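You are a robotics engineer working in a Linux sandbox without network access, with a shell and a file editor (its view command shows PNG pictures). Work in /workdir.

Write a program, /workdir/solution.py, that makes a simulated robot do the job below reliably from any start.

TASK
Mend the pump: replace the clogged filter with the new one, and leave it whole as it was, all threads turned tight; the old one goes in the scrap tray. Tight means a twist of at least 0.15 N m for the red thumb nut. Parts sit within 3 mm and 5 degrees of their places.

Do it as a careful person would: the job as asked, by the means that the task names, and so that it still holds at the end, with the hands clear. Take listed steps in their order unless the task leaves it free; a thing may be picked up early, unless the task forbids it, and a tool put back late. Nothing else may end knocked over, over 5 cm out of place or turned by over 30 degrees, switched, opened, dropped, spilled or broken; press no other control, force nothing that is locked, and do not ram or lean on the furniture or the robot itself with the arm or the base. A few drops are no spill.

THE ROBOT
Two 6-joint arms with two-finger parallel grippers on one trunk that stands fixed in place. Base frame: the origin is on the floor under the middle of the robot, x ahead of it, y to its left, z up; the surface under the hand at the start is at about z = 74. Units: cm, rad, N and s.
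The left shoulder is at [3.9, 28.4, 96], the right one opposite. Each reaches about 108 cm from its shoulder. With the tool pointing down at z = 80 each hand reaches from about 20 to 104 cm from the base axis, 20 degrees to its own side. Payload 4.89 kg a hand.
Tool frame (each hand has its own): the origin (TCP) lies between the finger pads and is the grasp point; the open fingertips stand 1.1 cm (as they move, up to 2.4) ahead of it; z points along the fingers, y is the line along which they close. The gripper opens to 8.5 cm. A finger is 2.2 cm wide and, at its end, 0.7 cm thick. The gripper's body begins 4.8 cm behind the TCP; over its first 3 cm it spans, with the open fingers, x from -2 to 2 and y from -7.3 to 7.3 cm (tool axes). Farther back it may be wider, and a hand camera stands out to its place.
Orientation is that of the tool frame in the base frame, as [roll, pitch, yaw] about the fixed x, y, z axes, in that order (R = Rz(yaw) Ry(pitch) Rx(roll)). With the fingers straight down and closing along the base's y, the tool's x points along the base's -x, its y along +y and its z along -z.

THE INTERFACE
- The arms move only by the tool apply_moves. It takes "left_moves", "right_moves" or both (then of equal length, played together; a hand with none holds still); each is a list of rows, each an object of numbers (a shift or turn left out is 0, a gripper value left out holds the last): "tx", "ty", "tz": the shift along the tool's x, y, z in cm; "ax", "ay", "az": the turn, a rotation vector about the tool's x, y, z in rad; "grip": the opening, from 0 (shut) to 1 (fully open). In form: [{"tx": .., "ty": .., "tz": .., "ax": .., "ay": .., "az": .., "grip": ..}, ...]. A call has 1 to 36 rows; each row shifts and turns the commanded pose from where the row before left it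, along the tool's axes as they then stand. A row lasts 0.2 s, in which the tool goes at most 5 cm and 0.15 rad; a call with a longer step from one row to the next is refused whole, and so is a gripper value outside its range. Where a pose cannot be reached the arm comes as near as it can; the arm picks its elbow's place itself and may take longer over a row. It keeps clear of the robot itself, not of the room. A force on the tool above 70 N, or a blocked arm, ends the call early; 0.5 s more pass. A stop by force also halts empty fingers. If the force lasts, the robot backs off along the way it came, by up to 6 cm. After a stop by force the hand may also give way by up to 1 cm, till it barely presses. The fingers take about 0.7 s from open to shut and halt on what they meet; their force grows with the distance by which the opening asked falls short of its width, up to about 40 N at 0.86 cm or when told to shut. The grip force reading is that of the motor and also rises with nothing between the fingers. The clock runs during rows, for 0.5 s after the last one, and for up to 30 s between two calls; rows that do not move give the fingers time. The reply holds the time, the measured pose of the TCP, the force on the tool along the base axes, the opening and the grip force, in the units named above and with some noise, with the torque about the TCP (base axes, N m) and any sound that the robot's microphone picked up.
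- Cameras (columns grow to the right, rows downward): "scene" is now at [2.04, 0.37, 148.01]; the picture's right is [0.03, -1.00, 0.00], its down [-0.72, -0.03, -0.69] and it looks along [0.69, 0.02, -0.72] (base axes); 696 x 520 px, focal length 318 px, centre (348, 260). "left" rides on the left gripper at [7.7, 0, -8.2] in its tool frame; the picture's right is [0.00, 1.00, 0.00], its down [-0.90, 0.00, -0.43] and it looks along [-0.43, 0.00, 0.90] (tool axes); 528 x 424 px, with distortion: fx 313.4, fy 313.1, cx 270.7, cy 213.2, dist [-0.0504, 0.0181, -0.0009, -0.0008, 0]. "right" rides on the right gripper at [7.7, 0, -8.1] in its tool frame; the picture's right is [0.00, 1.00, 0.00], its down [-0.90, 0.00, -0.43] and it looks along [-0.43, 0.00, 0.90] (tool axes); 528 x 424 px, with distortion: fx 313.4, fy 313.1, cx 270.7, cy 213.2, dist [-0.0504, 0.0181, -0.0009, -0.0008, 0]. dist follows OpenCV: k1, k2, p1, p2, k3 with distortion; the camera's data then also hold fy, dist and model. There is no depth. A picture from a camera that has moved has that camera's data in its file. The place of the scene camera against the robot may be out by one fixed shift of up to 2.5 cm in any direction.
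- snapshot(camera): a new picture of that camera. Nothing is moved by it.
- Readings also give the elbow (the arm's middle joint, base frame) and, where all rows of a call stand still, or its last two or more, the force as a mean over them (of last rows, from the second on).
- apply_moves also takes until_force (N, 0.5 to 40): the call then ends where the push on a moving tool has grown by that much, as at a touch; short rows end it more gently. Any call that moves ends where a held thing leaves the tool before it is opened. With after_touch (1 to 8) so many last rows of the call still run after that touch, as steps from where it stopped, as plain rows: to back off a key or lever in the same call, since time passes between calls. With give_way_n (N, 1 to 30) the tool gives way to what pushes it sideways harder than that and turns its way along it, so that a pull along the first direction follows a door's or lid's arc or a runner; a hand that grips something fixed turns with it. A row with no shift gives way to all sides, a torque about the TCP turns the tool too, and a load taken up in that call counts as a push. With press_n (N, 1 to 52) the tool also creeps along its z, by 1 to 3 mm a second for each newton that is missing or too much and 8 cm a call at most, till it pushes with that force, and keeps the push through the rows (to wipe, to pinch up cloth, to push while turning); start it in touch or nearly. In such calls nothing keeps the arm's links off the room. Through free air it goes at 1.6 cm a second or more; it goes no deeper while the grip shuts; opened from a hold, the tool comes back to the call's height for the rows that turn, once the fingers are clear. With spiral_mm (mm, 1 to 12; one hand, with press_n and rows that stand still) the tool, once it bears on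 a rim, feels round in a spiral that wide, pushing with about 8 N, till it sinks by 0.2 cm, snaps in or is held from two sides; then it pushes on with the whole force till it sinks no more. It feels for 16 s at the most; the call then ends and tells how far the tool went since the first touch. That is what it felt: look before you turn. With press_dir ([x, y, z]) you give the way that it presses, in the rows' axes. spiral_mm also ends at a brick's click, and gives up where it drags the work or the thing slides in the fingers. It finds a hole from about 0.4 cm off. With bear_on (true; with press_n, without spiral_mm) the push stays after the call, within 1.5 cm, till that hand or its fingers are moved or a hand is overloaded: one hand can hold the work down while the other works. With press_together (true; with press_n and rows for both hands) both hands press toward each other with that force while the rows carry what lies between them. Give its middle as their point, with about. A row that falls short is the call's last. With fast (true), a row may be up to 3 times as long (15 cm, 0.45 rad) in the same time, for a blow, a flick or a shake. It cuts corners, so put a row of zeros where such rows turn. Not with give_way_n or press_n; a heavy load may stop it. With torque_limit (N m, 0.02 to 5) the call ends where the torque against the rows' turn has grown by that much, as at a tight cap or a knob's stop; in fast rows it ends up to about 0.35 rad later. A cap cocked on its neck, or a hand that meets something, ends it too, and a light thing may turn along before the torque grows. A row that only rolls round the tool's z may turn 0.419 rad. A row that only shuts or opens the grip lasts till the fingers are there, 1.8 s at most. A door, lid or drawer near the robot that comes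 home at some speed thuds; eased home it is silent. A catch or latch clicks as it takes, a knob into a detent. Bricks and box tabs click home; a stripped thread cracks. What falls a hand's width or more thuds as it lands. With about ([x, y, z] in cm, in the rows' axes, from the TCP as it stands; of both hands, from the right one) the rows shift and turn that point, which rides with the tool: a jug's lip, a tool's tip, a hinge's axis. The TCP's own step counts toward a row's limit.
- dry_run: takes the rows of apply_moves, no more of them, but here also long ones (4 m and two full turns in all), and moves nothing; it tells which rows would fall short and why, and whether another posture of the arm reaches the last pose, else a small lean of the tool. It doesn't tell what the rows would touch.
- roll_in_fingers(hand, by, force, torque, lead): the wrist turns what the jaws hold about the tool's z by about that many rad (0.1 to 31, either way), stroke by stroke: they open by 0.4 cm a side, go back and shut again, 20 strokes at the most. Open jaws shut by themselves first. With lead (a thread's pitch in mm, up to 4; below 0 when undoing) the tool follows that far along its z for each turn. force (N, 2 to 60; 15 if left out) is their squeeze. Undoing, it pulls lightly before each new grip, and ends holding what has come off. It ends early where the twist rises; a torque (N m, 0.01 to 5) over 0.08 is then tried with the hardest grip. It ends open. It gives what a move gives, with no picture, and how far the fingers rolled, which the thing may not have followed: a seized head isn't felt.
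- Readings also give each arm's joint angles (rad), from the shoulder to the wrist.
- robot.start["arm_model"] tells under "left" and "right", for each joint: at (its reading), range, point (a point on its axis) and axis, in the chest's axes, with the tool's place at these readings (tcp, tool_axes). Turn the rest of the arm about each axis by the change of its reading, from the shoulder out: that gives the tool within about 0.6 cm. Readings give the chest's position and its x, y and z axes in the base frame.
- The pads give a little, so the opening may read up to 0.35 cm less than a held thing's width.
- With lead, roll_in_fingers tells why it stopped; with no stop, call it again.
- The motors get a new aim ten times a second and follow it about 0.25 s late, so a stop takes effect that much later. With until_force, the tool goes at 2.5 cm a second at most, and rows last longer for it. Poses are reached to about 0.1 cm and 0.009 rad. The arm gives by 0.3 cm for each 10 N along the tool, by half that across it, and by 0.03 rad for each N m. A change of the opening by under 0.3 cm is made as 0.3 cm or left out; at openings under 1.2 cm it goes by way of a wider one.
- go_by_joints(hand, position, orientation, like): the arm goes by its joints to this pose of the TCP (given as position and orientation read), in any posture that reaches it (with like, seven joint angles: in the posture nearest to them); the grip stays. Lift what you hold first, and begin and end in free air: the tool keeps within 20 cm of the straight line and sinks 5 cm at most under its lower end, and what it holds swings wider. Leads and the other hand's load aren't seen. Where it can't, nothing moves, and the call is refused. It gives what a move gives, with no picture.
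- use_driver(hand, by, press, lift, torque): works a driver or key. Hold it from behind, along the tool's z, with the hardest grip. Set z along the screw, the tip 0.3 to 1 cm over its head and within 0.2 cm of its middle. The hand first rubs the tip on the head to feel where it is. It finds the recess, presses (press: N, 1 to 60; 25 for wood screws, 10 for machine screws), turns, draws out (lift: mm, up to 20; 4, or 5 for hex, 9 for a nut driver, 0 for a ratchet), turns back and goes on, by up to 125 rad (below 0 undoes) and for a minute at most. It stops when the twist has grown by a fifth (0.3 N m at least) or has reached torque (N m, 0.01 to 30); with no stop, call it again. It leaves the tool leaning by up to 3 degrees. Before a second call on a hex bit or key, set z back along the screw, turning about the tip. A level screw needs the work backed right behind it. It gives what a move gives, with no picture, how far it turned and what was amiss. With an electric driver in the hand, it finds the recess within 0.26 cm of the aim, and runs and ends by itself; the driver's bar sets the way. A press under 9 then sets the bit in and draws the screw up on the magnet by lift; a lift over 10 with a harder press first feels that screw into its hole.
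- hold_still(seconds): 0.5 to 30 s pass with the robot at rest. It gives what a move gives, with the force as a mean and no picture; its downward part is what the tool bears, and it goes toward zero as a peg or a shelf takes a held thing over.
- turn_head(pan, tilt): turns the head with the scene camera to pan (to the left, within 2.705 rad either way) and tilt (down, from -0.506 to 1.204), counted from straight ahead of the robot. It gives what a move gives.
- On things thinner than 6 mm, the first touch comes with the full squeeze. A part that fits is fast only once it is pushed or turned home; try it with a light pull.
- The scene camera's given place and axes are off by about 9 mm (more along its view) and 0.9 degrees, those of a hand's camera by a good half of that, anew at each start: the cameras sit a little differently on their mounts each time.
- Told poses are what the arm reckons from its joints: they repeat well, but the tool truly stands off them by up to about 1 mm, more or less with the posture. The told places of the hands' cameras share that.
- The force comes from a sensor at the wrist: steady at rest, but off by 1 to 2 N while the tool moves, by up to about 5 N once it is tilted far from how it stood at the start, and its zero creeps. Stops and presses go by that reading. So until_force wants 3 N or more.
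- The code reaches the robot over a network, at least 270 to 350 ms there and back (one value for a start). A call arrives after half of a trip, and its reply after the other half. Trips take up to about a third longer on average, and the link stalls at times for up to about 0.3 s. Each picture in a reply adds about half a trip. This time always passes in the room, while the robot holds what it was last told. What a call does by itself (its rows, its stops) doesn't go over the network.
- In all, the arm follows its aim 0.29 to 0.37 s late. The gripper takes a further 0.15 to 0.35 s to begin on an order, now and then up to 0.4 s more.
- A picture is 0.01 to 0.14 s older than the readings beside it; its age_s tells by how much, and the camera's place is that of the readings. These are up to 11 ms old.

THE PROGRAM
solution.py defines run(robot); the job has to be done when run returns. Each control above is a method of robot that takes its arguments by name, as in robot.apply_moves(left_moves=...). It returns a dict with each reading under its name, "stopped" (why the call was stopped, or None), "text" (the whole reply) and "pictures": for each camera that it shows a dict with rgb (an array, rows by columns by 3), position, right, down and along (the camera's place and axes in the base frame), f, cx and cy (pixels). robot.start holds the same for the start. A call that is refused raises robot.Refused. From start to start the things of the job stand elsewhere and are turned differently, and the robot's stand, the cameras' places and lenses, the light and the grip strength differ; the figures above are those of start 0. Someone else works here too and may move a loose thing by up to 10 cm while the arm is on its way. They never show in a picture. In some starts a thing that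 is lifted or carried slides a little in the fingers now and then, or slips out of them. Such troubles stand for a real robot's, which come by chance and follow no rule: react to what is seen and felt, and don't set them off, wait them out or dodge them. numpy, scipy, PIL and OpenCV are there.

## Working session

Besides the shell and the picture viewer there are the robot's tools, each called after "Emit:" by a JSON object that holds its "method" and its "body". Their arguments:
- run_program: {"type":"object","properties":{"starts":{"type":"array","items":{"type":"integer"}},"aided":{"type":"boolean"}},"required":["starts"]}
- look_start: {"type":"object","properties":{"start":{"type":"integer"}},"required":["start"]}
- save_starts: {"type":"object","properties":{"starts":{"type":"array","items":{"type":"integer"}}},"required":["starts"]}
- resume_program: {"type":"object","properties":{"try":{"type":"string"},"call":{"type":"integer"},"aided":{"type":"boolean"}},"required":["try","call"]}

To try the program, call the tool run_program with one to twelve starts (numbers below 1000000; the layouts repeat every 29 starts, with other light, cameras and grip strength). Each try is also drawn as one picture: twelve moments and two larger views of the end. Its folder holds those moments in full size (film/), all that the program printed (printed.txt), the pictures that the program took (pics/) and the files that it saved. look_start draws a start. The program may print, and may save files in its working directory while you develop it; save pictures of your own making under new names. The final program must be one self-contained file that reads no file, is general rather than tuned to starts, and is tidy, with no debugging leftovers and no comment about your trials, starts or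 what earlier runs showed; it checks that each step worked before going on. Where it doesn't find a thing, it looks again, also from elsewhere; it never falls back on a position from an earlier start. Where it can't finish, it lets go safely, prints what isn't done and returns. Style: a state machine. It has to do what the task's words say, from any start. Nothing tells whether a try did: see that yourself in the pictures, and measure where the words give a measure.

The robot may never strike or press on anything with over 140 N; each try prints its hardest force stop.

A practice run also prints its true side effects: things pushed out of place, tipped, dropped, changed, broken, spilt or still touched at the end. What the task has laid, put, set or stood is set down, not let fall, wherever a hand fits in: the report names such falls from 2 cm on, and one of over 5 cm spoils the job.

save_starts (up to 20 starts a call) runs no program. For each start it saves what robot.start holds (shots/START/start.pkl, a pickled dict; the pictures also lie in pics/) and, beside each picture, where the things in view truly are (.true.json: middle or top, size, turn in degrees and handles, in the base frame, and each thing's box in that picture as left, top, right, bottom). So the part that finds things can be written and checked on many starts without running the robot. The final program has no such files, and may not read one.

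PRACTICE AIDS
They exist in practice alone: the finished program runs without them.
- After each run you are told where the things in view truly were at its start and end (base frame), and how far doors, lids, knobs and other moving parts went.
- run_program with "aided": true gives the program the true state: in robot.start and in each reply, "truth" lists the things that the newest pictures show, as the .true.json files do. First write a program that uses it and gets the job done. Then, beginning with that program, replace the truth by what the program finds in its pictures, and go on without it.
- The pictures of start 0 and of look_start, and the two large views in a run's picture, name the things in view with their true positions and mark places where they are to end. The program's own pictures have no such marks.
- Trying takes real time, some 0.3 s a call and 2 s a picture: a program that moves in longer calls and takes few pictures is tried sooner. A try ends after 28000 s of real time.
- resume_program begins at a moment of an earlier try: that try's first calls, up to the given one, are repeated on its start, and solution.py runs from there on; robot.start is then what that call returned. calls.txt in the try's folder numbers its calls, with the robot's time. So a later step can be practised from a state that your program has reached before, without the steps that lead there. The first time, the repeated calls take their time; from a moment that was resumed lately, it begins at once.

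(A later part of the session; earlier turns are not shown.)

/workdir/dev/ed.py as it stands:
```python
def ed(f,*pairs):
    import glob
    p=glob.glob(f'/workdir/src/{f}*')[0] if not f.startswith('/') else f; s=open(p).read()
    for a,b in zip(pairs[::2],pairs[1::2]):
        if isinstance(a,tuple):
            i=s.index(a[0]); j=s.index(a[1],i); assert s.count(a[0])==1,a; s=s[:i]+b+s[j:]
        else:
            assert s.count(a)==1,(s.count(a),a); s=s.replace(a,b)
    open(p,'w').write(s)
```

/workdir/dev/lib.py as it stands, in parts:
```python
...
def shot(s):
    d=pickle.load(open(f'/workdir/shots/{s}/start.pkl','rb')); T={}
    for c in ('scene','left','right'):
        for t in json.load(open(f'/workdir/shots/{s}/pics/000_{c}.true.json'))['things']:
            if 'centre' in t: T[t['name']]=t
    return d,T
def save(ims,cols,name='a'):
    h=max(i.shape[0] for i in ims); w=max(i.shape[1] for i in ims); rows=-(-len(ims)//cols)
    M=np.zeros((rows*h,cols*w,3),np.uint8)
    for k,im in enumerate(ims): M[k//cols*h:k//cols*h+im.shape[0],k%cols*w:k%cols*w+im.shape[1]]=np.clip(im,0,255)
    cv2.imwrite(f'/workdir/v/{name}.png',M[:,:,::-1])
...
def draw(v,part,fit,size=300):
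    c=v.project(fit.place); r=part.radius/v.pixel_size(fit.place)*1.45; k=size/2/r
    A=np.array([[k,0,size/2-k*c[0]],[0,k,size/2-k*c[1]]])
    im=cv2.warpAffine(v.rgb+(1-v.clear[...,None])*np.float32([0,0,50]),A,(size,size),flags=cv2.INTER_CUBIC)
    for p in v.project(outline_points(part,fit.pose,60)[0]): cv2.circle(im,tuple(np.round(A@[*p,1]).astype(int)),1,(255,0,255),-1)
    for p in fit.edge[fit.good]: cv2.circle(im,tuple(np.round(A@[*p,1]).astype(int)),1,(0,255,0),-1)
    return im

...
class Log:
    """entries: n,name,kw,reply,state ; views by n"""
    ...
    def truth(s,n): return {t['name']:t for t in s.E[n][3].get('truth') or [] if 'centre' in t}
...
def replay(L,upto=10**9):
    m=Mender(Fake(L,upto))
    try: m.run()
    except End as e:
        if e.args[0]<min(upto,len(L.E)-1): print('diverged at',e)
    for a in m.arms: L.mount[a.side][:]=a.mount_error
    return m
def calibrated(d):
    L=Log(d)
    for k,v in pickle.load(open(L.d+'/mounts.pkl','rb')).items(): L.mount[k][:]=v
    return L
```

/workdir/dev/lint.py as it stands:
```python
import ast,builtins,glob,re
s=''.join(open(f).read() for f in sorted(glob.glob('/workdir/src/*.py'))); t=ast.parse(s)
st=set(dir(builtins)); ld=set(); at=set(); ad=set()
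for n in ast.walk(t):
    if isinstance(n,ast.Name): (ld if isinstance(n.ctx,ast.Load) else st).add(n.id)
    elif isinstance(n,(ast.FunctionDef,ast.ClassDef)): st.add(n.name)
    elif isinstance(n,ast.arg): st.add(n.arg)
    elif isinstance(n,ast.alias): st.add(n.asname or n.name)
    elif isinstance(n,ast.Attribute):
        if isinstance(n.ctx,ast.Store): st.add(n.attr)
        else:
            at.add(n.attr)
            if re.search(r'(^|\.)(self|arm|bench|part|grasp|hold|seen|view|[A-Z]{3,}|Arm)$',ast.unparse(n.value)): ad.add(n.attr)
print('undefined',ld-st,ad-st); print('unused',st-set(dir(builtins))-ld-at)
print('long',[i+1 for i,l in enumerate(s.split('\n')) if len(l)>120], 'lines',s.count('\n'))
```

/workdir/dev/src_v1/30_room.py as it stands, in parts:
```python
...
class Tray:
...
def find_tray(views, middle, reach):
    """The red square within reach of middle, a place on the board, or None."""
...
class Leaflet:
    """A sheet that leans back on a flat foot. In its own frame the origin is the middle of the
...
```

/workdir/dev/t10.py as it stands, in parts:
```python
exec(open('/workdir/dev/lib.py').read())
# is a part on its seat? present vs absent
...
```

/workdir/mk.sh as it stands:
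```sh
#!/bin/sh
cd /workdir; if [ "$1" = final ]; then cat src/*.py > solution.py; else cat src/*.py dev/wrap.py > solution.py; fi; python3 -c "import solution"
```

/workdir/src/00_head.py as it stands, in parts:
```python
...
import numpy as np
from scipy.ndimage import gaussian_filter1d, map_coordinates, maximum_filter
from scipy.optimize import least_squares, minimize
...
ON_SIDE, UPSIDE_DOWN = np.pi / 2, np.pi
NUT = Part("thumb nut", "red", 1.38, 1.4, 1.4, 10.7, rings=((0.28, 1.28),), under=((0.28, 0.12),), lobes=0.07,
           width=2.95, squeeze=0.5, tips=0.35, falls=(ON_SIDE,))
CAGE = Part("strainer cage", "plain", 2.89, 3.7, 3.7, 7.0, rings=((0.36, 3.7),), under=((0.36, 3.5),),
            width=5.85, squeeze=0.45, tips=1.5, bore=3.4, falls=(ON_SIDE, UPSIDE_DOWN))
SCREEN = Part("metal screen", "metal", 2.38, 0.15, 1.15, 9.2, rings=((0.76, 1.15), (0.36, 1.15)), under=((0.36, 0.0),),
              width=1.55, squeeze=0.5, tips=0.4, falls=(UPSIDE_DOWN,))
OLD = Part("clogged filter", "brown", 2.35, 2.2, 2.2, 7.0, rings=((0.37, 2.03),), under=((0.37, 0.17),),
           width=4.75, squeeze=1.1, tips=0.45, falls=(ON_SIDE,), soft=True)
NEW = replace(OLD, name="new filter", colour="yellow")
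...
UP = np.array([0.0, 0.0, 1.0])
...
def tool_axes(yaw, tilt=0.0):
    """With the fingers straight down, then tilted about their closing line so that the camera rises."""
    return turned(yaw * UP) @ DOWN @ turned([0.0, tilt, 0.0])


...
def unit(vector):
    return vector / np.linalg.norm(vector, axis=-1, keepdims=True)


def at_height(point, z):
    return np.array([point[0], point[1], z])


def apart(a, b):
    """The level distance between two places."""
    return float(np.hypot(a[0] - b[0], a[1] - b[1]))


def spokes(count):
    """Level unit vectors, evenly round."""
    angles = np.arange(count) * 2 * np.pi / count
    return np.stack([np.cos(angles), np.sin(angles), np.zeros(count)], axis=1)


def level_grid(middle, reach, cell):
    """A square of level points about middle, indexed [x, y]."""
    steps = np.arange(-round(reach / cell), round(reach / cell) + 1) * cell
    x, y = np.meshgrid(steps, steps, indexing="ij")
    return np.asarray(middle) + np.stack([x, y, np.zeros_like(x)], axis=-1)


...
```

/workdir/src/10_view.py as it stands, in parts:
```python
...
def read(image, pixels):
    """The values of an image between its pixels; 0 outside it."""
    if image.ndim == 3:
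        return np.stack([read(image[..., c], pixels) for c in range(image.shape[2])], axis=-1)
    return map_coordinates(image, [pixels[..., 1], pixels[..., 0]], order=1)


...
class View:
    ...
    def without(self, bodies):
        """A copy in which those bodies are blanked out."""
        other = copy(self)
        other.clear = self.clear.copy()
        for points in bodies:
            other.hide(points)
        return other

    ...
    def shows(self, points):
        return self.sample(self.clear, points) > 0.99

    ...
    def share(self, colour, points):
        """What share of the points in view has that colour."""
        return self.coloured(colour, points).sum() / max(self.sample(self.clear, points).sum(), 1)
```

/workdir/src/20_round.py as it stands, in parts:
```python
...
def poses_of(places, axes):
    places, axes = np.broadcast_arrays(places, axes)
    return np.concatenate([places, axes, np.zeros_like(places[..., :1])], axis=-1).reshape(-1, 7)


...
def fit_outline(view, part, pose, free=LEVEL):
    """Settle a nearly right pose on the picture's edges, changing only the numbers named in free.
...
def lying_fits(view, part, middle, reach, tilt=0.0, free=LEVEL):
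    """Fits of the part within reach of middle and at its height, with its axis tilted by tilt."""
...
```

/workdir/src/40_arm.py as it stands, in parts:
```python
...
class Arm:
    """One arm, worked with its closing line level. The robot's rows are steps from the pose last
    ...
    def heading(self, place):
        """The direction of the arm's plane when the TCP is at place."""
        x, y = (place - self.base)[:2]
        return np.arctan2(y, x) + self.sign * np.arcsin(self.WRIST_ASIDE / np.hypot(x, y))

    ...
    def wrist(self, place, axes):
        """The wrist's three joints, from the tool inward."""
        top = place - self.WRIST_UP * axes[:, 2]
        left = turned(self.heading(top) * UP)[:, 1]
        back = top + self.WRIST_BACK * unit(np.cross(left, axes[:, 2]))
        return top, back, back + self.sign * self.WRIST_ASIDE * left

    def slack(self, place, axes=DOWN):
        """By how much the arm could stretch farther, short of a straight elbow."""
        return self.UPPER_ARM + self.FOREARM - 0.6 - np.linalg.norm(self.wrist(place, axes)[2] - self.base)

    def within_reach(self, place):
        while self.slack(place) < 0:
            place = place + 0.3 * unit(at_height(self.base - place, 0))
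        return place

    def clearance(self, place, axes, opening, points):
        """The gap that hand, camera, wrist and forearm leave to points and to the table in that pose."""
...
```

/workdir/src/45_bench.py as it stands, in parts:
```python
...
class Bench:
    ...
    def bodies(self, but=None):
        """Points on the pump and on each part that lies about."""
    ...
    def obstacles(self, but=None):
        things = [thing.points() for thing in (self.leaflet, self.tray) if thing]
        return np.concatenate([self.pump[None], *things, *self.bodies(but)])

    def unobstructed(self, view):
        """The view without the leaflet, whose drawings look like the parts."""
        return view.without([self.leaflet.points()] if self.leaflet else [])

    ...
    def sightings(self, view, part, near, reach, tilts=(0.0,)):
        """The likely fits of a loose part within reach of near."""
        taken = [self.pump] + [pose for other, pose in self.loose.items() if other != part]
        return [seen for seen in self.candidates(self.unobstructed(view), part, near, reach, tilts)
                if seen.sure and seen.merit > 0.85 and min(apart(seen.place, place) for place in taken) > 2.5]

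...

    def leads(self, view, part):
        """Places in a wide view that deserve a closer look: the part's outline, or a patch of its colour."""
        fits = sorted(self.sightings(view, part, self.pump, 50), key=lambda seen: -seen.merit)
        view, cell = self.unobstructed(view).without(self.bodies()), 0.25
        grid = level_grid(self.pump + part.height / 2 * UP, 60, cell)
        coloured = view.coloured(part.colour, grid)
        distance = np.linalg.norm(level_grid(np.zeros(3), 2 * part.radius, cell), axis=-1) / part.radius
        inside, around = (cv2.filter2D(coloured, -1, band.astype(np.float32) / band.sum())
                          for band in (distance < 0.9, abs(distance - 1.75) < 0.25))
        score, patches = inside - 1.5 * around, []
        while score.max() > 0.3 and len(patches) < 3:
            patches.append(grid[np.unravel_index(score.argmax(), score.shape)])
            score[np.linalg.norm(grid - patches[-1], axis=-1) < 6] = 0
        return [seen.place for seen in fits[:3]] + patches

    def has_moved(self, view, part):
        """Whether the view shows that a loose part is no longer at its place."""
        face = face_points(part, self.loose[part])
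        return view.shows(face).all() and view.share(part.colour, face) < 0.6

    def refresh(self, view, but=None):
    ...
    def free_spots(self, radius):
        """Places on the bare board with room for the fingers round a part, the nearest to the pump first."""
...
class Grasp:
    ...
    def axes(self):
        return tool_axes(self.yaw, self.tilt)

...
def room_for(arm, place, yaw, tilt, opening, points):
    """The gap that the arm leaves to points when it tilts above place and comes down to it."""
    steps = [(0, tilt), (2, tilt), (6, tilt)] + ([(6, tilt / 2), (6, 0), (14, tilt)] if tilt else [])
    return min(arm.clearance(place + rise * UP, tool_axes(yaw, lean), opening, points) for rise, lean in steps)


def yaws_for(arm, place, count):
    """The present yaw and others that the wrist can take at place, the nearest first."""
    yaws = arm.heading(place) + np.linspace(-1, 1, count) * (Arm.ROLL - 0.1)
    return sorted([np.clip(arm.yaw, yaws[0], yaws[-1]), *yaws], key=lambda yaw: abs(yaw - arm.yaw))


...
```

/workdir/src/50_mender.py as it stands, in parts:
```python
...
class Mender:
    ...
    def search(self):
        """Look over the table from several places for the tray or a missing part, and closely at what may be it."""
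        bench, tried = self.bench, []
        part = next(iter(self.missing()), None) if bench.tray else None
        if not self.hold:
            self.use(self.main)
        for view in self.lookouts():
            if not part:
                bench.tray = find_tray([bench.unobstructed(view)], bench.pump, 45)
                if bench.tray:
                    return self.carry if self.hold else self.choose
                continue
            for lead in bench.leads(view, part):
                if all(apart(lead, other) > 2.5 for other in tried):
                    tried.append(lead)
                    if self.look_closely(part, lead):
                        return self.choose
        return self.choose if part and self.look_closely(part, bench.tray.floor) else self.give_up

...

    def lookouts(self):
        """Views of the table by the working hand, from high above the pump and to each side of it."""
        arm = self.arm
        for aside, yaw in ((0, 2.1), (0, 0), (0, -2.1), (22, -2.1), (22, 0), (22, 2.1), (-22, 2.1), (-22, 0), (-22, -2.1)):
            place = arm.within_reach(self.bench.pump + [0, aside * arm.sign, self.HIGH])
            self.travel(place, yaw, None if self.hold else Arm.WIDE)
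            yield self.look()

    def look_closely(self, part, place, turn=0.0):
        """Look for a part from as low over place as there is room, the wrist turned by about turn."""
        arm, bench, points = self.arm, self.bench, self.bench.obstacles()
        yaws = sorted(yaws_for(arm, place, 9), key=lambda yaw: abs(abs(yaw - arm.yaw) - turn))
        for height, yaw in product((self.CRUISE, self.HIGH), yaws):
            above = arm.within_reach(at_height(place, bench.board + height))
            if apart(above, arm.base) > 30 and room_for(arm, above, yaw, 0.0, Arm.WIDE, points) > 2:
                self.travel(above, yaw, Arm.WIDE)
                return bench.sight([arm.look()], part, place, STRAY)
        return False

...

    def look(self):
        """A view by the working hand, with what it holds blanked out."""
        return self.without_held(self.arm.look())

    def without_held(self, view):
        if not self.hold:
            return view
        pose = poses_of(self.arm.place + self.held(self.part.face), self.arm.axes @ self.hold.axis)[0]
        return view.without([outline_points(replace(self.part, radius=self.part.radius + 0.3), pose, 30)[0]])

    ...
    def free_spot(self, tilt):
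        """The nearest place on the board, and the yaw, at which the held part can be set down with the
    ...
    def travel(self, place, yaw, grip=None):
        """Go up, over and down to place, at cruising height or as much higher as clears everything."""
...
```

```bash
cd /workdir && python3 - <<'E'
import sys; sys.path.insert(0,'dev')
from ed import ed
ed('00',', map_coordinates, maximum_filter',', map_coordinates')
ed('45',('    def leads','    def has_moved'),
'''    def leads(self, view, part):
        """Places in a wide view that deserve a closer look, with their promise: where the part's
        outline shows, and patches of its colour and size."""
        tilts = [0.0] + [tilt for tilt in part.falls if tilt != ON_SIDE and part in self.fallen]
        leads = [(seen.merit ** 3, seen.place) for seen in self.sightings(view, part, self.pump, 50, tilts)]
        view, cell = self.unobstructed(view).without(self.bodies()), 0.25
        grid = level_grid(self.pump + part.height / 2 * UP, 60, cell)
        shown = view.shows(grid).astype(np.float32)
        coloured = view.coloured(part.colour, grid) * (1 - view.coloured("teal", grid))
        distance = np.linalg.norm(level_grid(np.zeros(3), 2 * part.radius, cell), axis=-1) / part.radius
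        inside, around = (band.astype(np.float32) / band.sum() for band in (distance < 0.9, abs(distance - 1.75) < 0.25))
        score = (cv2.filter2D(coloured, -1, inside)
                 - 1.5 * cv2.filter2D(coloured, -1, around) / np.maximum(cv2.filter2D(shown, -1, around), 0.05))
        for _ in range(3):
            place = grid[np.unravel_index(score.argmax(), score.shape)]
            leads += [(score.max(), place)] if score.max() > 0.3 else []
            score[np.linalg.norm(grid - place, axis=-1) < 6] = 0
        return leads

''')
ed('50',('        for view in self.lookouts():','        return self.choose if part and self.look_closely'),
'''        for aside in (0, 22, -22):
            views = self.look_round(bench.pump + [0, aside * self.arm.sign, self.HIGH])
            if not part:
                bench.tray = find_tray([bench.unobstructed(view) for view in views], bench.pump, 45)
                if bench.tray:
                    return self.carry if self.hold else self.choose
                continue
            for _, lead in sorted((lead for view in views for lead in bench.leads(view, part)), key=lambda lead: -lead[0]):
                if all(apart(lead, other) > 2.5 for other in tried):
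                    tried.append(lead)
                    if self.look_closely(part, lead):
                        return self.choose
''',
('    def lookouts','    def look_closely'),
'''    def look_round(self, place):
        """Views to three sides by the working hand from that place."""
        views = []
        for yaw in np.array([2.1, 0.0, -2.1]) * (1 if self.arm.yaw > 0 else -1):
            self.travel(self.arm.within_reach(place), yaw, None if self.hold else Arm.WIDE)
            views.append(self.without_held(self.arm.look()))
        return views

''',
('    def look(self):','    def without_held'),'',
'''    def without_held(self, view):
''','''    def without_held(self, view):
        """A view by the working hand, with what it holds blanked out."""
''')
E
cat > /tmp/a.py <<'E'
exec(open('/workdir/dev/lib.py').read())
L=Log('013_start1'); m=replay(L,24); b=m.bench
b.fallen.add(SCREEN)
for n,c,st,r in L.snaps:
    if st.startswith('search') and n<105:
        t=time.time(); print(n,[(round(float(a),2),p.round(1).tolist()) for a,p in b.leads(L.view(n),SCREEN)],round(time.time()-t,1))
S=b.free_spots(4.4); print(len(S),len(b.free_spots(2.4)),S[:3]); P=b.obstacles()
for s in S[::20]: print(s,np.round([room_for(m.arm,s+2.7*UP,y,1.2,6.4,P) for y in np.linspace(-2.8,2.8,9)+m.arm.heading(s)],1))
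E
python3 /tmp/a.py 2>&1 | cut -c1-400
```

```text
99 [(0.66, [79.8, -15.5, 75.5])] 4.1
101 [(2.17, [53.3, -37.4, 75.0]), (0.97, [54.9, -35.3, 77.4]), (1.0, [79.3, -15.5, 75.5]), (0.97, [53.3, -37.3, 75.5]), (0.4, [77.6, -35.5, 75.5])] 1.3
17 184 [[ 77.559 -19.025  74.905]
 [ 77.559   4.975  74.905]
 [ 76.559 -20.025  74.905]]
[ 77.559 -19.025  74.905] [ -12.5    0.4    1.3 -100.  -100.  -100.    -2.6   -4.2  -12.6]
```

```bash
cd /workdir && cat >> dev/lib.py <<'E'
class _Board:
    def __init__(s,c): s.c=c
    def coloured(s,col,g): d=abs(g-s.c); return ((d[...,0]<13.5)&(d[...,1]<28)).astype(np.float32)
def synthetic(s):
    d,T=shot(s); R=type('R',(),{'start':d}); m=Mender(R); b=m.bench
    p=next((T[k] for k in ('strainer cage','red thumb nut','pump board','intake plate') if k in T)); b.pump=at_height(p['centre'],74.9); b.overhead=[_Board(b.pump)]
    if 'scrap tray' in T: b.tray=Tray(at_height(T['scrap tray']['centre'],75.3),0.0)
    t=T['pump leaflet']; y=np.radians(t['yaw']-90); o=np.array(t['centre'][:2])+9.65*np.array([np.cos(y),np.sin(y)]); b.leaflet=Leaflet([*o,y,0,0],74)
    if 'new filter' in T: b.loose[NEW]=poses_of(np.array(T['new filter']['centre'])+1.1*UP,UP)[0]
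    mid=b.pump+0.5*(b.pump-b.tray.floor) if b.tray else b.pump; m.main=m.arm=max(m.arms,key=lambda a:a.slack(mid))
    return m,T
E
cat > dev/t11.py <<'E'
exec(open('/workdir/dev/lib.py').read())
from multiprocessing import Pool
def one(s):
    m,T=synthetic(s); b=m.bench
    for p in (NUT,CAGE):
        m.part=p; b.stack.remove(p); b.loose[p]=poses_of(m.free_spot(0)[0]+p.face*UP,UP)[0]
    S=b.free_spots(2.4)[::7]; P=b.obstacles(); out=f'{s} {b.pump[:2]} {m.arm.side[0]} {len(S)}'
    for arm in (m.main,[a for a in m.arms if a is not m.main][0]):
      out+=' |'
      for tilt in (-0.7,0.87,1.2):
        G=np.array([[room_for(arm,q+2.7*UP,y,tilt,6.4,P) if arm.slack(q+10*UP,tool_axes(y,tilt))>0 else -9 for y in np.linspace(-2.8,2.8,19)+arm.heading(q)] for q in S])
        out+=f' {(G.max(1)>2.5).sum()}'
    return out
if __name__=='__main__': print(*Pool(2).map(one,range(29)),sep=';  ')
E
time python3 dev/t11.py
```

```text
multiprocessing.pool.RemoteTraceback: 
"""
Traceback (most recent call last):
  File "/workdir/dev/t11.py", line 4, in one
    m,T=synthetic(s); b=m.bench
        ~~~~~~~~~^^^
  File "<string>", line 99, in synthetic
KeyError: 'pump leaflet'
"""

The above exception was the direct cause of the following exception:

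Traceback (most recent call last):
  File "/workdir/dev/t11.py", line 14, in <module>
    if __name__=='__main__': print(*Pool(2).map(one,range(29)),sep=';  ')
                                    ~~~~~~~~~~~^^^^^^^^^^^^^^^
KeyError: 'pump leaflet'

real	2m54.876s
user	5m29.109s
sys	0m0.151s
```

```bash
cd /workdir && python3 - <<'E'
import sys; sys.path.insert(0,'dev')
from ed import ed
ed('/workdir/dev/lib.py',"    t=T['pump leaflet']; y=","    for q in glob.glob(f'/workdir/runs/01[13]_start{s}'): T={**Log(q).T,**T}\n    if 'pump leaflet' in T: t=T['pump leaflet']; y=")
ed('45',('    steps = [(0, tilt), (2','def yaws_for'),
'''    gap = np.inf
    for rise, lean in [(0, tilt), (2, tilt), (6, tilt)] + ([(7, tilt), (11, tilt / 2), (14, 0)] if tilt else []):
        if gap > 0:
            gap = min(gap, arm.clearance(place + rise * UP, tool_axes(yaw, lean), opening, points))
    return gap


''')
E
sed -i 's/range(29)/(0,2,4,5,6,7,9,11,17,20,21,24,26,28)/' dev/t11.py; time OMP_NUM_THREADS=1 python3 dev/t11.py
```

```text
0 [75.5 -2. ] r 23 | 9 8 8 | 4 4 2;  2 [70.5 -2. ] r 26 | 16 16 15 | 9 8 8;  4 [75.5 -2. ] r 21 | 13 13 13 | 6 6 2;  5 [70.5 -7. ] r 22 | 13 12 10 | 9 8 8;  6 [79.5  2. ] l 50 | 23 22 20 | 30 30 30;  7 [75.5  3. ] r 21 | 11 11 11 | 6 4 4;  9 [79.5  2. ] l 21 | 17 17 14 | 9 9 4;  11 [75.5 -7. ] r 34 | 25 24 24 | 4 4 2;  17 [75.5 -7. ] r 27 | 9 12 8 | 7 7 6;  20 [75.5  3. ] r 36 | 28 28 27 | 7 6 3;  21 [70.6  3. ] r 17 | 5 5 5 | 10 7 5;  24 [70.5  8. ] r 32 | 22 22 22 | 27 24 3;  26 [70.5 -2. ] r 22 | 11 12 11 | 9 8 5;  28 [74.5  7. ] l 27 | 24 24 22 | 11 10 2
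real	1m3.639s
user	2m1.824s
sys	0m0.134s
```

```bash
cd /workdir && python3 - <<'E'
import sys; sys.path.insert(0,'dev')
from ed import ed
ed('50','free_spots(part.radius + 2 * bool(tilt))[::3 if tilt else 1]','free_spots(part.radius)[::5 if tilt else 1]','for yaw in yaws_for(arm, spot, 9):','for yaw in yaws_for(arm, spot, 19):')
ed('40','''        if self.slack(place, axes) < 0:
            return -100.0
        top, back, inner = self.wrist(place, axes)
''','''        top, back, inner = self.wrist(place, axes)
        if self.slack(place, axes) < 0 or unit(back - top) @ axes[:, 0] < np.cos(self.ROLL + 0.05):
            return -100.0
''')
E
./mk.sh; python3 dev/lint.py
```

```text
undefined set() set()
unused {'__init__', '_'}
long [890, 1128, 1198] lines 1612
```

Emit:
{"method": "run_program", "body": {"starts": [1,2,17,79,38,56,26,7], "aided": true}}

```text
start 1: the program ran to its end; ended at 544 s after 277 calls; force stops 0; side effects: none; picture: runs/015_start1/film.png
truly, at the start (base frame, cm): intake plate middle [70.5, -7.0, 81.5], turned 90.0 degrees; new filter middle [68.2, -26.8, 76.0], turned -150.0 degrees; strainer cage middle [70.5, -7.0, 83.7], turned 90.0 degrees; red thumb nut middle [70.5, -7.0, 86.3], turned 90.0 degrees; clogged filter middle [70.5, -7.0, 83.0], turned 90.0 degrees; scrap tray top [64.5, 13.5, 75.3], turned 90.0 degrees; scrap tray middle [64.5, 13.5, 76.0], turned 90.0 degrees; pump leaflet middle [42.7, -8.8, 87.3], turned 89.0 degrees; pump head middle [70.5, -5.6, 80.8], turned 90.0 degrees; pump board middle [70.5, -7.0, 75.8], turned 90.0 degrees
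truly, at the end (base frame, cm): intake plate middle [70.5, -6.9, 81.5], turned 89.0 degrees; new filter middle [70.5, -6.9, 83.0], turned -148.0 degrees; strainer cage middle [70.5, -6.9, 83.7], turned 132.0 degrees; red thumb nut middle [70.5, -7.0, 86.3], turned 98.0 degrees; clogged filter middle [64.4, 13.8, 76.4], turned 136.0 degrees; scrap tray top [64.5, 13.5, 75.3], turned 90.0 degrees; yellow t-shirt middle [70.0, 48.1, 74.2], its own corners (two of the hem, then the upper outer ends) [[53.3, 25.0, 74.2], [86.6, 25.0, 74.2], [95.2, 59.6, 74.3], [44.8, 59.6, 74.3]], the middle of its top edge [70.0, 68.4, 74.2], 100% lying open; pump leaflet middle [42.7, -8.8, 87.3], turned 89.0 degrees
The pump is mended; the nut was tightened with 0.30 N m.

start 2: the program ran to its end; ended at 473 s after 249 calls; force stops 0; side effects: none; picture: runs/015_start2/film.png
truly, at the start (base frame, cm): intake plate middle [70.5, -2.0, 81.5], turned 90.0 degrees; new filter middle [58.9, -13.1, 76.0], turned -57.0 degrees; strainer cage middle [70.5, -2.0, 83.7], turned 90.0 degrees; red thumb nut middle [70.5, -2.0, 86.3], turned 90.0 degrees; clogged filter middle [70.5, -2.0, 83.0], turned 90.0 degrees; scrap tray top [64.5, 18.5, 75.3], turned 90.0 degrees; pump leaflet middle [42.5, 3.9, 87.3], turned 93.0 degrees; scrap tray middle [64.5, 18.5, 76.0], turned 90.0 degrees; pump head middle [70.5, -0.6, 80.8], turned 90.0 degrees; pump board middle [70.5, -2.0, 75.8], turned 90.0 degrees
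truly, at the end (base frame, cm): intake plate middle [70.5, -2.1, 81.5], turned 88.0 degrees; new filter middle [70.5, -2.1, 83.0], turned -63.0 degrees; strainer cage middle [70.6, -2.1, 83.7], turned -129.0 degrees; red thumb nut middle [70.5, -2.0, 86.3], turned 74.0 degrees; clogged filter middle [64.3, 18.7, 76.4], turned 133.0 degrees; scrap tray top [64.5, 18.5, 75.3], turned 90.0 degrees; yellow t-shirt middle [70.0, 53.1, 74.2], its own corners (two of the hem, then the upper outer ends) [[53.3, 30.0, 74.2], [86.6, 30.0, 74.2], [95.2, 64.6, 74.3], [44.8, 64.6, 74.3]], the middle of its top edge [70.0, 73.4, 74.2], 100% lying open; scrap tray middle [64.5, 18.5, 76.0], turned 90.0 degrees
The pump is mended; the nut was tightened with 0.29 N m.

start 17: the program ran to its end; ended at 572 s after 287 calls; force stops 0; side effects: none; picture: runs/015_start17/film.png
truly, at the start (base frame, cm): intake plate middle [75.5, -7.0, 81.5], turned 90.0 degrees; new filter middle [66.3, -36.3, 75.7], turned -105.0 degrees; metal screen middle [75.5, -7.0, 84.7], turned 90.0 degrees; strainer cage middle [75.5, -7.0, 83.7], turned 90.0 degrees; red thumb nut middle [75.5, -7.0, 86.3], turned 90.0 degrees; clogged filter middle [75.5, -7.0, 83.0], turned 90.0 degrees; scrap tray top [69.5, 13.5, 75.3], turned 90.0 degrees; scrap tray middle [69.5, 13.5, 76.0], turned 90.0 degrees; pump leaflet middle [46.5, -9.8, 87.3], turned 102.0 degrees; pump head middle [75.5, -5.6, 80.8], turned 90.0 degrees; pump board middle [75.5, -7.0, 75.8], turned 90.0 degrees
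truly, at the end (base frame, cm): intake plate middle [75.5, -7.0, 81.5], turned 89.0 degrees; new filter middle [75.5, -7.1, 83.0], turned 115.0 degrees; strainer cage middle [75.5, -7.0, 83.7], turned -106.0 degrees; red thumb nut middle [75.5, -7.0, 86.3], turned 38.0 degrees; clogged filter middle [70.1, 13.6, 76.4], turned 71.0 degrees; scrap tray top [69.5, 13.5, 75.3], turned 90.0 degrees; pump leaflet middle [46.5, -9.8, 87.3], turned 102.0 degrees; yellow t-shirt middle [75.0, 48.1, 74.2], its own corners (two of the hem, then the upper outer ends) [[58.3, 25.0, 74.2], [91.6, 25.0, 74.2], [100.2, 59.6, 74.3], [49.8, 59.6, 74.3]], the middle of its top edge [75.0, 68.4, 74.2], 100% lying open
The pump is mended; the nut was tightened with 0.30 N m.

start 79: the program ran to its end; ended at 434 s after 237 calls; force stops 0; side effects: none; picture: runs/015_start79/film.png
truly, at the start (base frame, cm): intake plate middle [70.6, 3.0, 81.5], turned 90.0 degrees; new filter middle [67.7, -4.5, 76.2], turned 157.0 degrees; strainer cage middle [70.6, 3.0, 83.7], turned 90.0 degrees; red thumb nut middle [70.6, 3.0, 86.3], turned 90.0 degrees; clogged filter middle [70.6, 3.0, 83.0], turned 91.0 degrees; scrap tray top [64.6, 23.5, 75.3], turned 90.0 degrees; pump leaflet middle [50.3, 7.7, 89.0], turned 118.0 degrees; scrap tray middle [64.6, 23.5, 76.0], turned 90.0 degrees; pump head middle [70.6, 4.5, 80.8], turned 90.0 degrees; pump board middle [70.6, 3.0, 75.8], turned 90.0 degrees; yellow t-shirt middle [70.0, 58.1, 74.2], its own corners (two of the hem, then the upper outer ends) [[53.3, 35.0, 74.2], [86.6, 35.0, 74.2], [95.2, 69.6, 74.3], [44.8, 69.6, 74.3]], the middle of its top edge [70.0, 78.4, 74.2], 100% lying open
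truly, at the end (base frame, cm): intake plate middle [70.6, 3.0, 81.5], turned 90.0 degrees; new filter middle [67.9, -4.5, 76.2], turned 159.0 degrees; metal screen middle [71.7, -16.1, 75.5], turned 54.0 degrees; strainer cage middle [75.7, -8.1, 76.7], turned 68.0 degrees; red thumb nut middle [80.6, -0.1, 75.6], turned 172.0 degrees; clogged filter middle [64.5, -13.3, 76.0], turned -153.0 degrees; scrap tray top [64.6, 23.5, 75.3], turned 90.0 degrees; scrap tray middle [64.6, 23.5, 76.0], turned 90.0 degrees; pump leaflet middle [50.3, 7.8, 89.0], turned 118.0 degrees; yellow t-shirt middle [70.0, 58.1, 74.2], its own corners (two of the hem, then the upper outer ends) [[53.3, 35.0, 74.2], [86.6, 35.0, 74.2], [95.2, 69.6, 74.3], [44.8, 69.6, 74.3]], the middle of its top edge [70.0, 78.4, 74.2], 100% lying open
Not done: the new filter is not on the pump; the metal screen is not on the pump; the strainer cage is not on the pump; the thumb nut is not on the pump; the clogged filter is not in the scrap tray; the nut is not known to be seated and tight

start 38: the program ran to its end; ended at 661 s after 396 calls; force stops 0; side effects: none; picture: runs/015_start38/film.png
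truly, at the start (base frame, cm): intake plate middle [79.5, 2.0, 81.5], turned -90.0 degrees; new filter middle [82.0, 16.1, 76.0], turned 122.0 degrees; metal screen middle [79.5, 2.0, 84.7], turned -90.0 degrees; strainer cage middle [79.5, 2.0, 83.7], turned -90.0 degrees; red thumb nut middle [79.5, 2.0, 86.3], turned -90.0 degrees; clogged filter middle [79.5, 2.0, 83.0], turned -90.0 degrees; scrap tray top [85.5, -18.5, 75.3], turned -90.0 degrees; scrap tray middle [85.5, -18.5, 76.0], turned -90.0 degrees; pump head middle [79.5, 0.5, 80.8], turned -90.0 degrees
truly, at the end (base frame, cm): intake plate middle [79.5, 2.0, 81.5], turned -90.0 degrees; new filter middle [79.5, 1.9, 83.0], turned 119.0 degrees; metal screen middle [79.4, 2.0, 84.7], turned -178.0 degrees; strainer cage middle [70.5, -5.9, 76.7], turned -43.0 degrees; red thumb nut middle [69.5, 5.1, 75.6], turned -147.0 degrees; clogged filter middle [85.4, -18.6, 76.4], turned -93.0 degrees; scrap tray top [85.5, -18.5, 75.3], turned -90.0 degrees
Not done: the strainer cage is not on the pump; the thumb nut is not on the pump; the nut is not known to be seated and tight

start 56: the program ran to its end; ended at 634 s after 325 calls; force stops 0; side effects: none; picture: runs/015_start56/film.png
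truly, at the start (base frame, cm): intake plate middle [75.5, -2.0, 81.5], turned 90.0 degrees; new filter middle [69.1, -32.2, 75.6], turned 33.0 degrees; metal screen middle [75.5, -2.0, 84.7], turned 90.0 degrees; strainer cage middle [75.5, -2.0, 83.7], turned 90.0 degrees; red thumb nut middle [75.5, -2.0, 86.3], turned 90.0 degrees; clogged filter middle [75.5, -2.0, 83.0], turned 90.0 degrees; scrap tray top [69.5, 18.5, 75.3], turned 90.0 degrees; scrap tray middle [69.5, 18.5, 76.0], turned 90.0 degrees; pump leaflet middle [46.9, -0.6, 87.3], turned 87.0 degrees; pump head middle [75.5, -0.6, 80.8], turned 90.0 degrees
truly, at the end (base frame, cm): intake plate middle [75.5, -2.0, 81.5], turned 88.0 degrees; new filter middle [75.5, -2.0, 83.0], turned -5.0 degrees; metal screen middle [75.5, -2.0, 84.7], turned -59.0 degrees; strainer cage middle [75.5, -2.0, 83.7], turned 59.0 degrees; red thumb nut middle [75.5, -2.0, 86.3], turned 88.0 degrees; clogged filter middle [69.3, 18.7, 76.4], turned 115.0 degrees; scrap tray top [69.5, 18.5, 75.3], turned 90.0 degrees; yellow t-shirt middle [75.0, 53.1, 74.2], its own corners (two of the hem, then the upper outer ends) [[58.3, 30.0, 74.2], [91.6, 30.0, 74.2], [100.2, 64.6, 74.3], [49.8, 64.6, 74.3]], the middle of its top edge [75.0, 73.4, 74.2], 100% lying open
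The pump is mended; the nut was tightened with 0.30 N m.

start 26: the program ran to its end; ended at 514 s after 275 calls; force stops 0; side effects: none; picture: runs/015_start26/film.png
truly, at the start (base frame, cm): intake plate middle [70.5, -2.0, 81.5], turned 90.0 degrees; new filter middle [59.9, -22.9, 76.0], turned 5.0 degrees; strainer cage middle [70.5, -2.0, 83.7], turned 90.0 degrees; red thumb nut middle [70.5, -2.0, 86.3], turned 90.0 degrees; clogged filter middle [70.5, -2.0, 83.0], turned 90.0 degrees; scrap tray top [64.5, 18.5, 75.3], turned 90.0 degrees; pump head middle [70.5, -0.6, 80.8], turned 90.0 degrees; scrap tray middle [64.5, 18.5, 76.0], turned 90.0 degrees; pump board middle [70.5, -2.0, 75.8], turned 90.0 degrees; pump leaflet middle [40.5, 0.4, 87.3], turned 84.0 degrees
truly, at the end (base frame, cm): intake plate middle [70.5, -2.0, 81.5], turned 88.0 degrees; new filter middle [70.5, -2.0, 83.0], turned 3.0 degrees; strainer cage middle [70.5, -2.0, 83.7], turned 70.0 degrees; red thumb nut middle [70.5, -2.0, 86.3], turned 73.0 degrees; clogged filter middle [64.2, 18.7, 76.4], turned -35.0 degrees; scrap tray top [64.5, 18.5, 75.3], turned 90.0 degrees; yellow t-shirt middle [70.0, 53.1, 74.2], its own corners (two of the hem, then the upper outer ends) [[53.3, 30.0, 74.2], [86.6, 30.0, 74.2], [95.2, 64.6, 74.3], [44.8, 64.6, 74.3]], the middle of its top edge [70.0, 73.4, 74.2], 100% lying open; scrap tray middle [64.5, 18.5, 76.0], turned 90.0 degrees
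The pump is mended; the nut was tightened with 0.30 N m.

start 7: the program ran to its end; ended at 535 s after 274 calls; force stops 0; side effects: none; picture: runs/015_start7/film.png
truly, at the start (base frame, cm): intake plate middle [75.5, 3.0, 81.5], turned 90.0 degrees; new filter middle [70.9, -11.6, 76.0], turned 176.0 degrees; strainer cage middle [75.5, 3.0, 83.7], turned 90.0 degrees; red thumb nut middle [75.5, 3.0, 86.3], turned 90.0 degrees; clogged filter middle [75.5, 3.0, 83.0], turned 90.0 degrees; scrap tray top [69.5, 23.5, 75.3], turned 90.0 degrees; pump leaflet middle [47.9, -1.8, 87.3], turned 84.0 degrees; scrap tray middle [69.5, 23.5, 76.0], turned 90.0 degrees; pump head middle [75.5, 4.4, 80.8], turned 90.0 degrees; pump board middle [75.5, 3.0, 75.8], turned 90.0 degrees
truly, at the end (base frame, cm): intake plate middle [75.5, 3.1, 81.5], turned 88.0 degrees; metal screen middle [75.4, 3.0, 84.7], turned 13.0 degrees; strainer cage middle [75.5, 2.9, 83.7], turned -94.0 degrees; red thumb nut middle [75.5, 3.0, 86.3], turned 73.0 degrees; clogged filter middle [69.5, 23.6, 76.4], turned 46.0 degrees; scrap tray top [69.5, 23.5, 75.3], turned 90.0 degrees; scrap tray middle [69.5, 23.5, 76.0], turned 90.0 degrees
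The pump is mended; the nut was tightened with 0.35 N m.
```

```bash
cd /workdir; python3 dev/events.py '015*' | grep -v "nut inhand" | cut -c1-130; cat > dev/states.sh <<'E'
#!/bin/sh
for d in /workdir/runs/$1; do echo "$(basename $d): $(grep -o '== .*' $d/trace.txt | sed 's/== //; s/thumb nut/N/; s/strainer cage/C/; s/metal screen/S/; s/clogged filter/O/; s/new filter/Y/' | grep -v '^choose\|^carry\|^seat' | uniq -c | awk '{printf "%s%s ", $2, ($1>1?"x"$1:"")}' | sed 's/survey: gauge: take_stock: //; s/fetch:/f/g; s/park:/p/g; s/thread:/t/g; s/tighten:N inspect:N retire:N/END/' | cut -c1-${2:-330})"; done
E
chmod +x dev/states.sh; dev/states.sh '015*'
```

```text
--- 015_start1
--- 015_start17
#125 carry:new filter inhand [0.   0.1  0.12] tilt 13
#129 park:new filter inhand [-0.08 -0.1   0.17] tilt 13
#170 carry:metal screen inhand [ 0.41  0.04 -0.14] tilt 0
--- 015_start2
#104 fetch:clogged filter STOP in row 2 (right hand): the held thing left the tool; t z84.56 op3.96
#106 fetch:clogged filter STOP in row 2 (right hand): the held thing left the tool; t z84.57 op4.52
--- 015_start26
#110 fetch:clogged filter STOP in row 5 (right hand): the held thing left the tool; t z84.49 op4.25
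#116-117 search:clogged filter MOVED clogged filter [64.2, 18.7, 90.3]->[70.5, -2.0, 103.3]
--- 015_start38

--- 015_start56
#177 scrap:clogged filter STOP in row 3 (right hand): the held thing left the tool; t z77.93 op3.77
#198 carry:new filter inhand [-0.09 -0.01 -0.01] tilt 12
#203 park:new filter STOP in row 15 (right hand): the held thing left the tool;  z77.46 op3.6
--- 015_start7
--- 015_start79
#75 carry:strainer cage STOP in row 5 (right hand): the held thing left the tool; t z89.64 op5.44
#221-222 fetch:clogged filter MOVED clogged filter [63.6, -19.0, 76.0]->[64.5, -13.3, 76.0]
015_start1: unscrew:Nx7 pN fC pC fS pS fO scrap:O fY tY fS tS fC tC fN look_again:N fN look_again:N fN look_again:N fN look_again:N fN look_again:N fN look_again:N fN tN screw:Nx6 END 
015_start17: unscrew:Nx7 pN fC pC fS pS fO scrap:O fY pY fY tY fS tS fC tC fN tN screw:Nx7 END 
015_start2: unscrew:Nx7 pN fC pC fS pS fO scrap:O fY tY fS tS fC tC fN tN screw:Nx6 END 
015_start26: unscrew:Nx7 pN search:N fC pC fS pS fO scrap:O search:O scrap:O fY tY fS tS fC tC fN tN screw:Nx7 END 
015_start38: unscrew:Nx7 pN fC pC fS pS fO align_helper:Ox2 fO scrap:O fY look_again:Y fY look_again:Y fY look_again:Y fY look_again:Y fY look_again:Y fY look_again:Y fY look_again:Y fY look_again:Y fY look_again:Y fY look_again:Y fY tY fS tS fC look_again:C fC look_again:C fC look_again:C fC look_again:C fC look_again:C fC look_again:C fC l
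015_start56: unscrew:Nx7 pN fC pC fS pS fO scrap:O search:O fO scrap:O search:O fO look_again:O search:O fO scrap:Ox2 fY pY tY fS tS fC tC fN tN screw:Nx6 END 
015_start7: unscrew:Nx7 pN fC pC fS pS fO align_helper:O fO scrap:O fY tY fS tS fC tC fNx2 tN screw:Nx6 END 
015_start79: unscrew:Nx7 pN fC lost:C fC pC fS pS fO scrap:O pO fO scrap:O pO fO scrap:O pO fO scrap:O pO fO scrap:O pO fO scrap:O pO fO look_again:O fO hemmed_in:O look_again:O fO hemmed_in:O look_again:O fO hemmed_in:O look_again:O fO hemmed_in:O give_up:O 
```

```bash
cd /workdir && f(){ grep -m1 -B$3 -A$4 "$2" runs/015_start$1/trace.txt | cut -c1-210; echo; }; f 1 look_again 3 0; f 38 look_again 3 0; f 26 "search:th" 2 0; f 26 "search:cl" 2 0; f 56 "search:cl" 3 0;  f 56 "look_again" 3 0; f 79 "park:cl" 8 0; grep -m1 sightings runs/015_start79/trace.txt | cut -c1-200; f 79 hemmed 1 0
```

```text
#182 350s == fetch:thumb nut
#182 350s    approach (thumb nut,[60.68 -3.94 76.34  0.    0.    1.    0.45]) -> (right,grasp yaw-0.22 tilt0.0 aside0.0 gap2.5)
#185 354s    sightings (view,thumb nut,[60.68 -3.94 76.34],12.00,(0.00)) -> ()
#185 354s == look_again:thumb nut

#118 240s    approach (new filter,[82.01 15.99 77.04  0.    0.    1.    0.  ]) -> (left,grasp yaw-1.10 tilt0.0 aside0.0 gap3.6)
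#122 250s    sightings (view,new filter,[82.01 15.99 77.04],12.00,(0.00)) -> (<[82.   16.01 77.04] s0.97 d1.0 v1.00 c1.00>)
#124 252s    sightings (view,new filter,[82.   16.01 77.04],1.00,(0.00)) -> ()
#124 252s == look_again:new filter

#70 144s    sightings (view,thumb nut,[67.6   8.   76.19],5.00,(0.00)) -> ()
#70 144s == choose:thumb nut
#70 144s == search:thumb nut

#114 223s == scrap:clogged filter
#116 226s    find_held -> <[64.26 18.66 91.25][ 0.   -0.01  1.  ] s1.00 d1.0 v0.86 c1.00> [-0.1   0.    0.06]
#116 226s == search:clogged filter

#113 231s    feel_down (76.03) -> True [69.3  18.83 78.02]
#116 234s    sightings (view,clogged filter,[69.31 18.82 77.46],5.00,(0.00)) -> ()
#116 234s == choose:clogged filter
#116 234s == search:clogged filter

#151 300s == fetch:clogged filter
#151 300s    approach (clogged filter,[69.61 18.64 77.46  0.    0.    1.    0.  ]) -> (right,grasp yaw-0.79 tilt0.0 aside0.0 gap0.8)
#153 305s    sightings (view,clogged filter,[69.61 18.64 77.46],5.00,(0.00,1.57)) -> ()
#153 305s == look_again:clogged filter

#106 211s == choose:metal screen
#106 211s == fetch:clogged filter
#106 211s    approach (clogged filter,[70.67  2.99 84.01  0.    0.    1.    0.  ]) -> (right,grasp yaw1.74 tilt0.0 aside0.0 gap4.2)
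#109 218s    feel_down (84.54) -> False [70.64  2.98 84.48]
#112 223s    close_on (4.75) -> True
#112 223s == carry:clogged filter
#114 226s    find_held -> <[70.7   2.95 91.07][ 0.01 -0.01  1.  ] s0.88 d0.3 v0.87 c1.00> [ 0.06 -0.06  0.16]
#114 226s == scrap:clogged filter
#114 226s == park:clogged filter

#23 41s    sightings (view,new filter,[70.67  2.99 74.81],45,(0.00)) -> (<[67.76 -4.59 77.01] s0.66 d1.0 v0.51 c0.93>,<[67.76 -4.59 77.01] s0.66 d1.0 v0.50 c0.93>)
#226 410s    approach (clogged filter,[ 64.55 -13.38  77.01   0.     0.     1.     0.  ]) -> (right,grasp yaw1.80 tilt0.0 aside1.8 gap-0.4)
#226 410s == hemmed_in:clogged filter
```

```bash
cd /workdir && cat > dev/why.py <<'E'
exec(open('/workdir/dev/lib.py').read())
# why.py run:call:part ...
P={'N':NUT,'C':CAGE,'S':SCREEN,'O':OLD,'Y':NEW}; ims=[]
for a in sys.argv[1:]:
    run,n,k=a.split(':'); L=calibrated(run); n=int(n); part=P[k]; v=L.view(n)
    t=L.truth(n)['red thumb nut' if k=='N' else part.name]; p=at_height(t['centre'],t['foot_top_z'][0]+part.face-.05)
    F=lying_fits(v,part,p+[.13,.07,0],1.0); f=F[0] if F else fit_outline(v,part,poses_of(p,UP)[0]); ar=f.place+(part.radius+1.2)*spokes(36)
    print(a,len(F),(f.place-p).round(2),f's{f.support:.2f} d{f.detail:.2f} v{f.in_view:.2f} c{f.colour:.2f} teal {v.share("teal",ar):.2f} same {v.share(part.colour,ar):.2f}')
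    ims.append(draw(v,part,f,300))
save(ims,3)
E
python3 dev/why.py 015_start1:185:N 015_start38:124:Y 015_start26:70:N 015_start56:116:O 015_start56:153:O 015_start38:$(grep -m1 "look_again:str" runs/015_start38/trace.txt | cut -c2-4):C
```

```text
015_start1:185:N 1 [ 0.08 -0.03  0.  ] s0.81 d0.13 v1.00 c0.60 teal 1.00 same 0.00
015_start38:124:Y 1 [-0.03 -0.04  0.  ] s0.98 d0.87 v1.00 c0.49 teal 0.91 same 0.00
015_start26:70:N 1 [-0.01  0.02  0.  ] s0.79 d0.70 v1.00 c0.52 teal 1.00 same 0.00
015_start56:116:O 1 [-0.05  0.09  0.  ] s0.93 d1.00 v1.00 c0.55 teal 0.00 same 0.00
015_start56:153:O 1 [0.02 0.04 0.  ] s0.94 d1.00 v1.00 c0.49 teal 0.00 same 0.00
015_start38:236:C 0 [-0.06 -0.09  0.  ] s0.98 d0.90 v1.00 c0.14 teal 0.78 same 0.11
```

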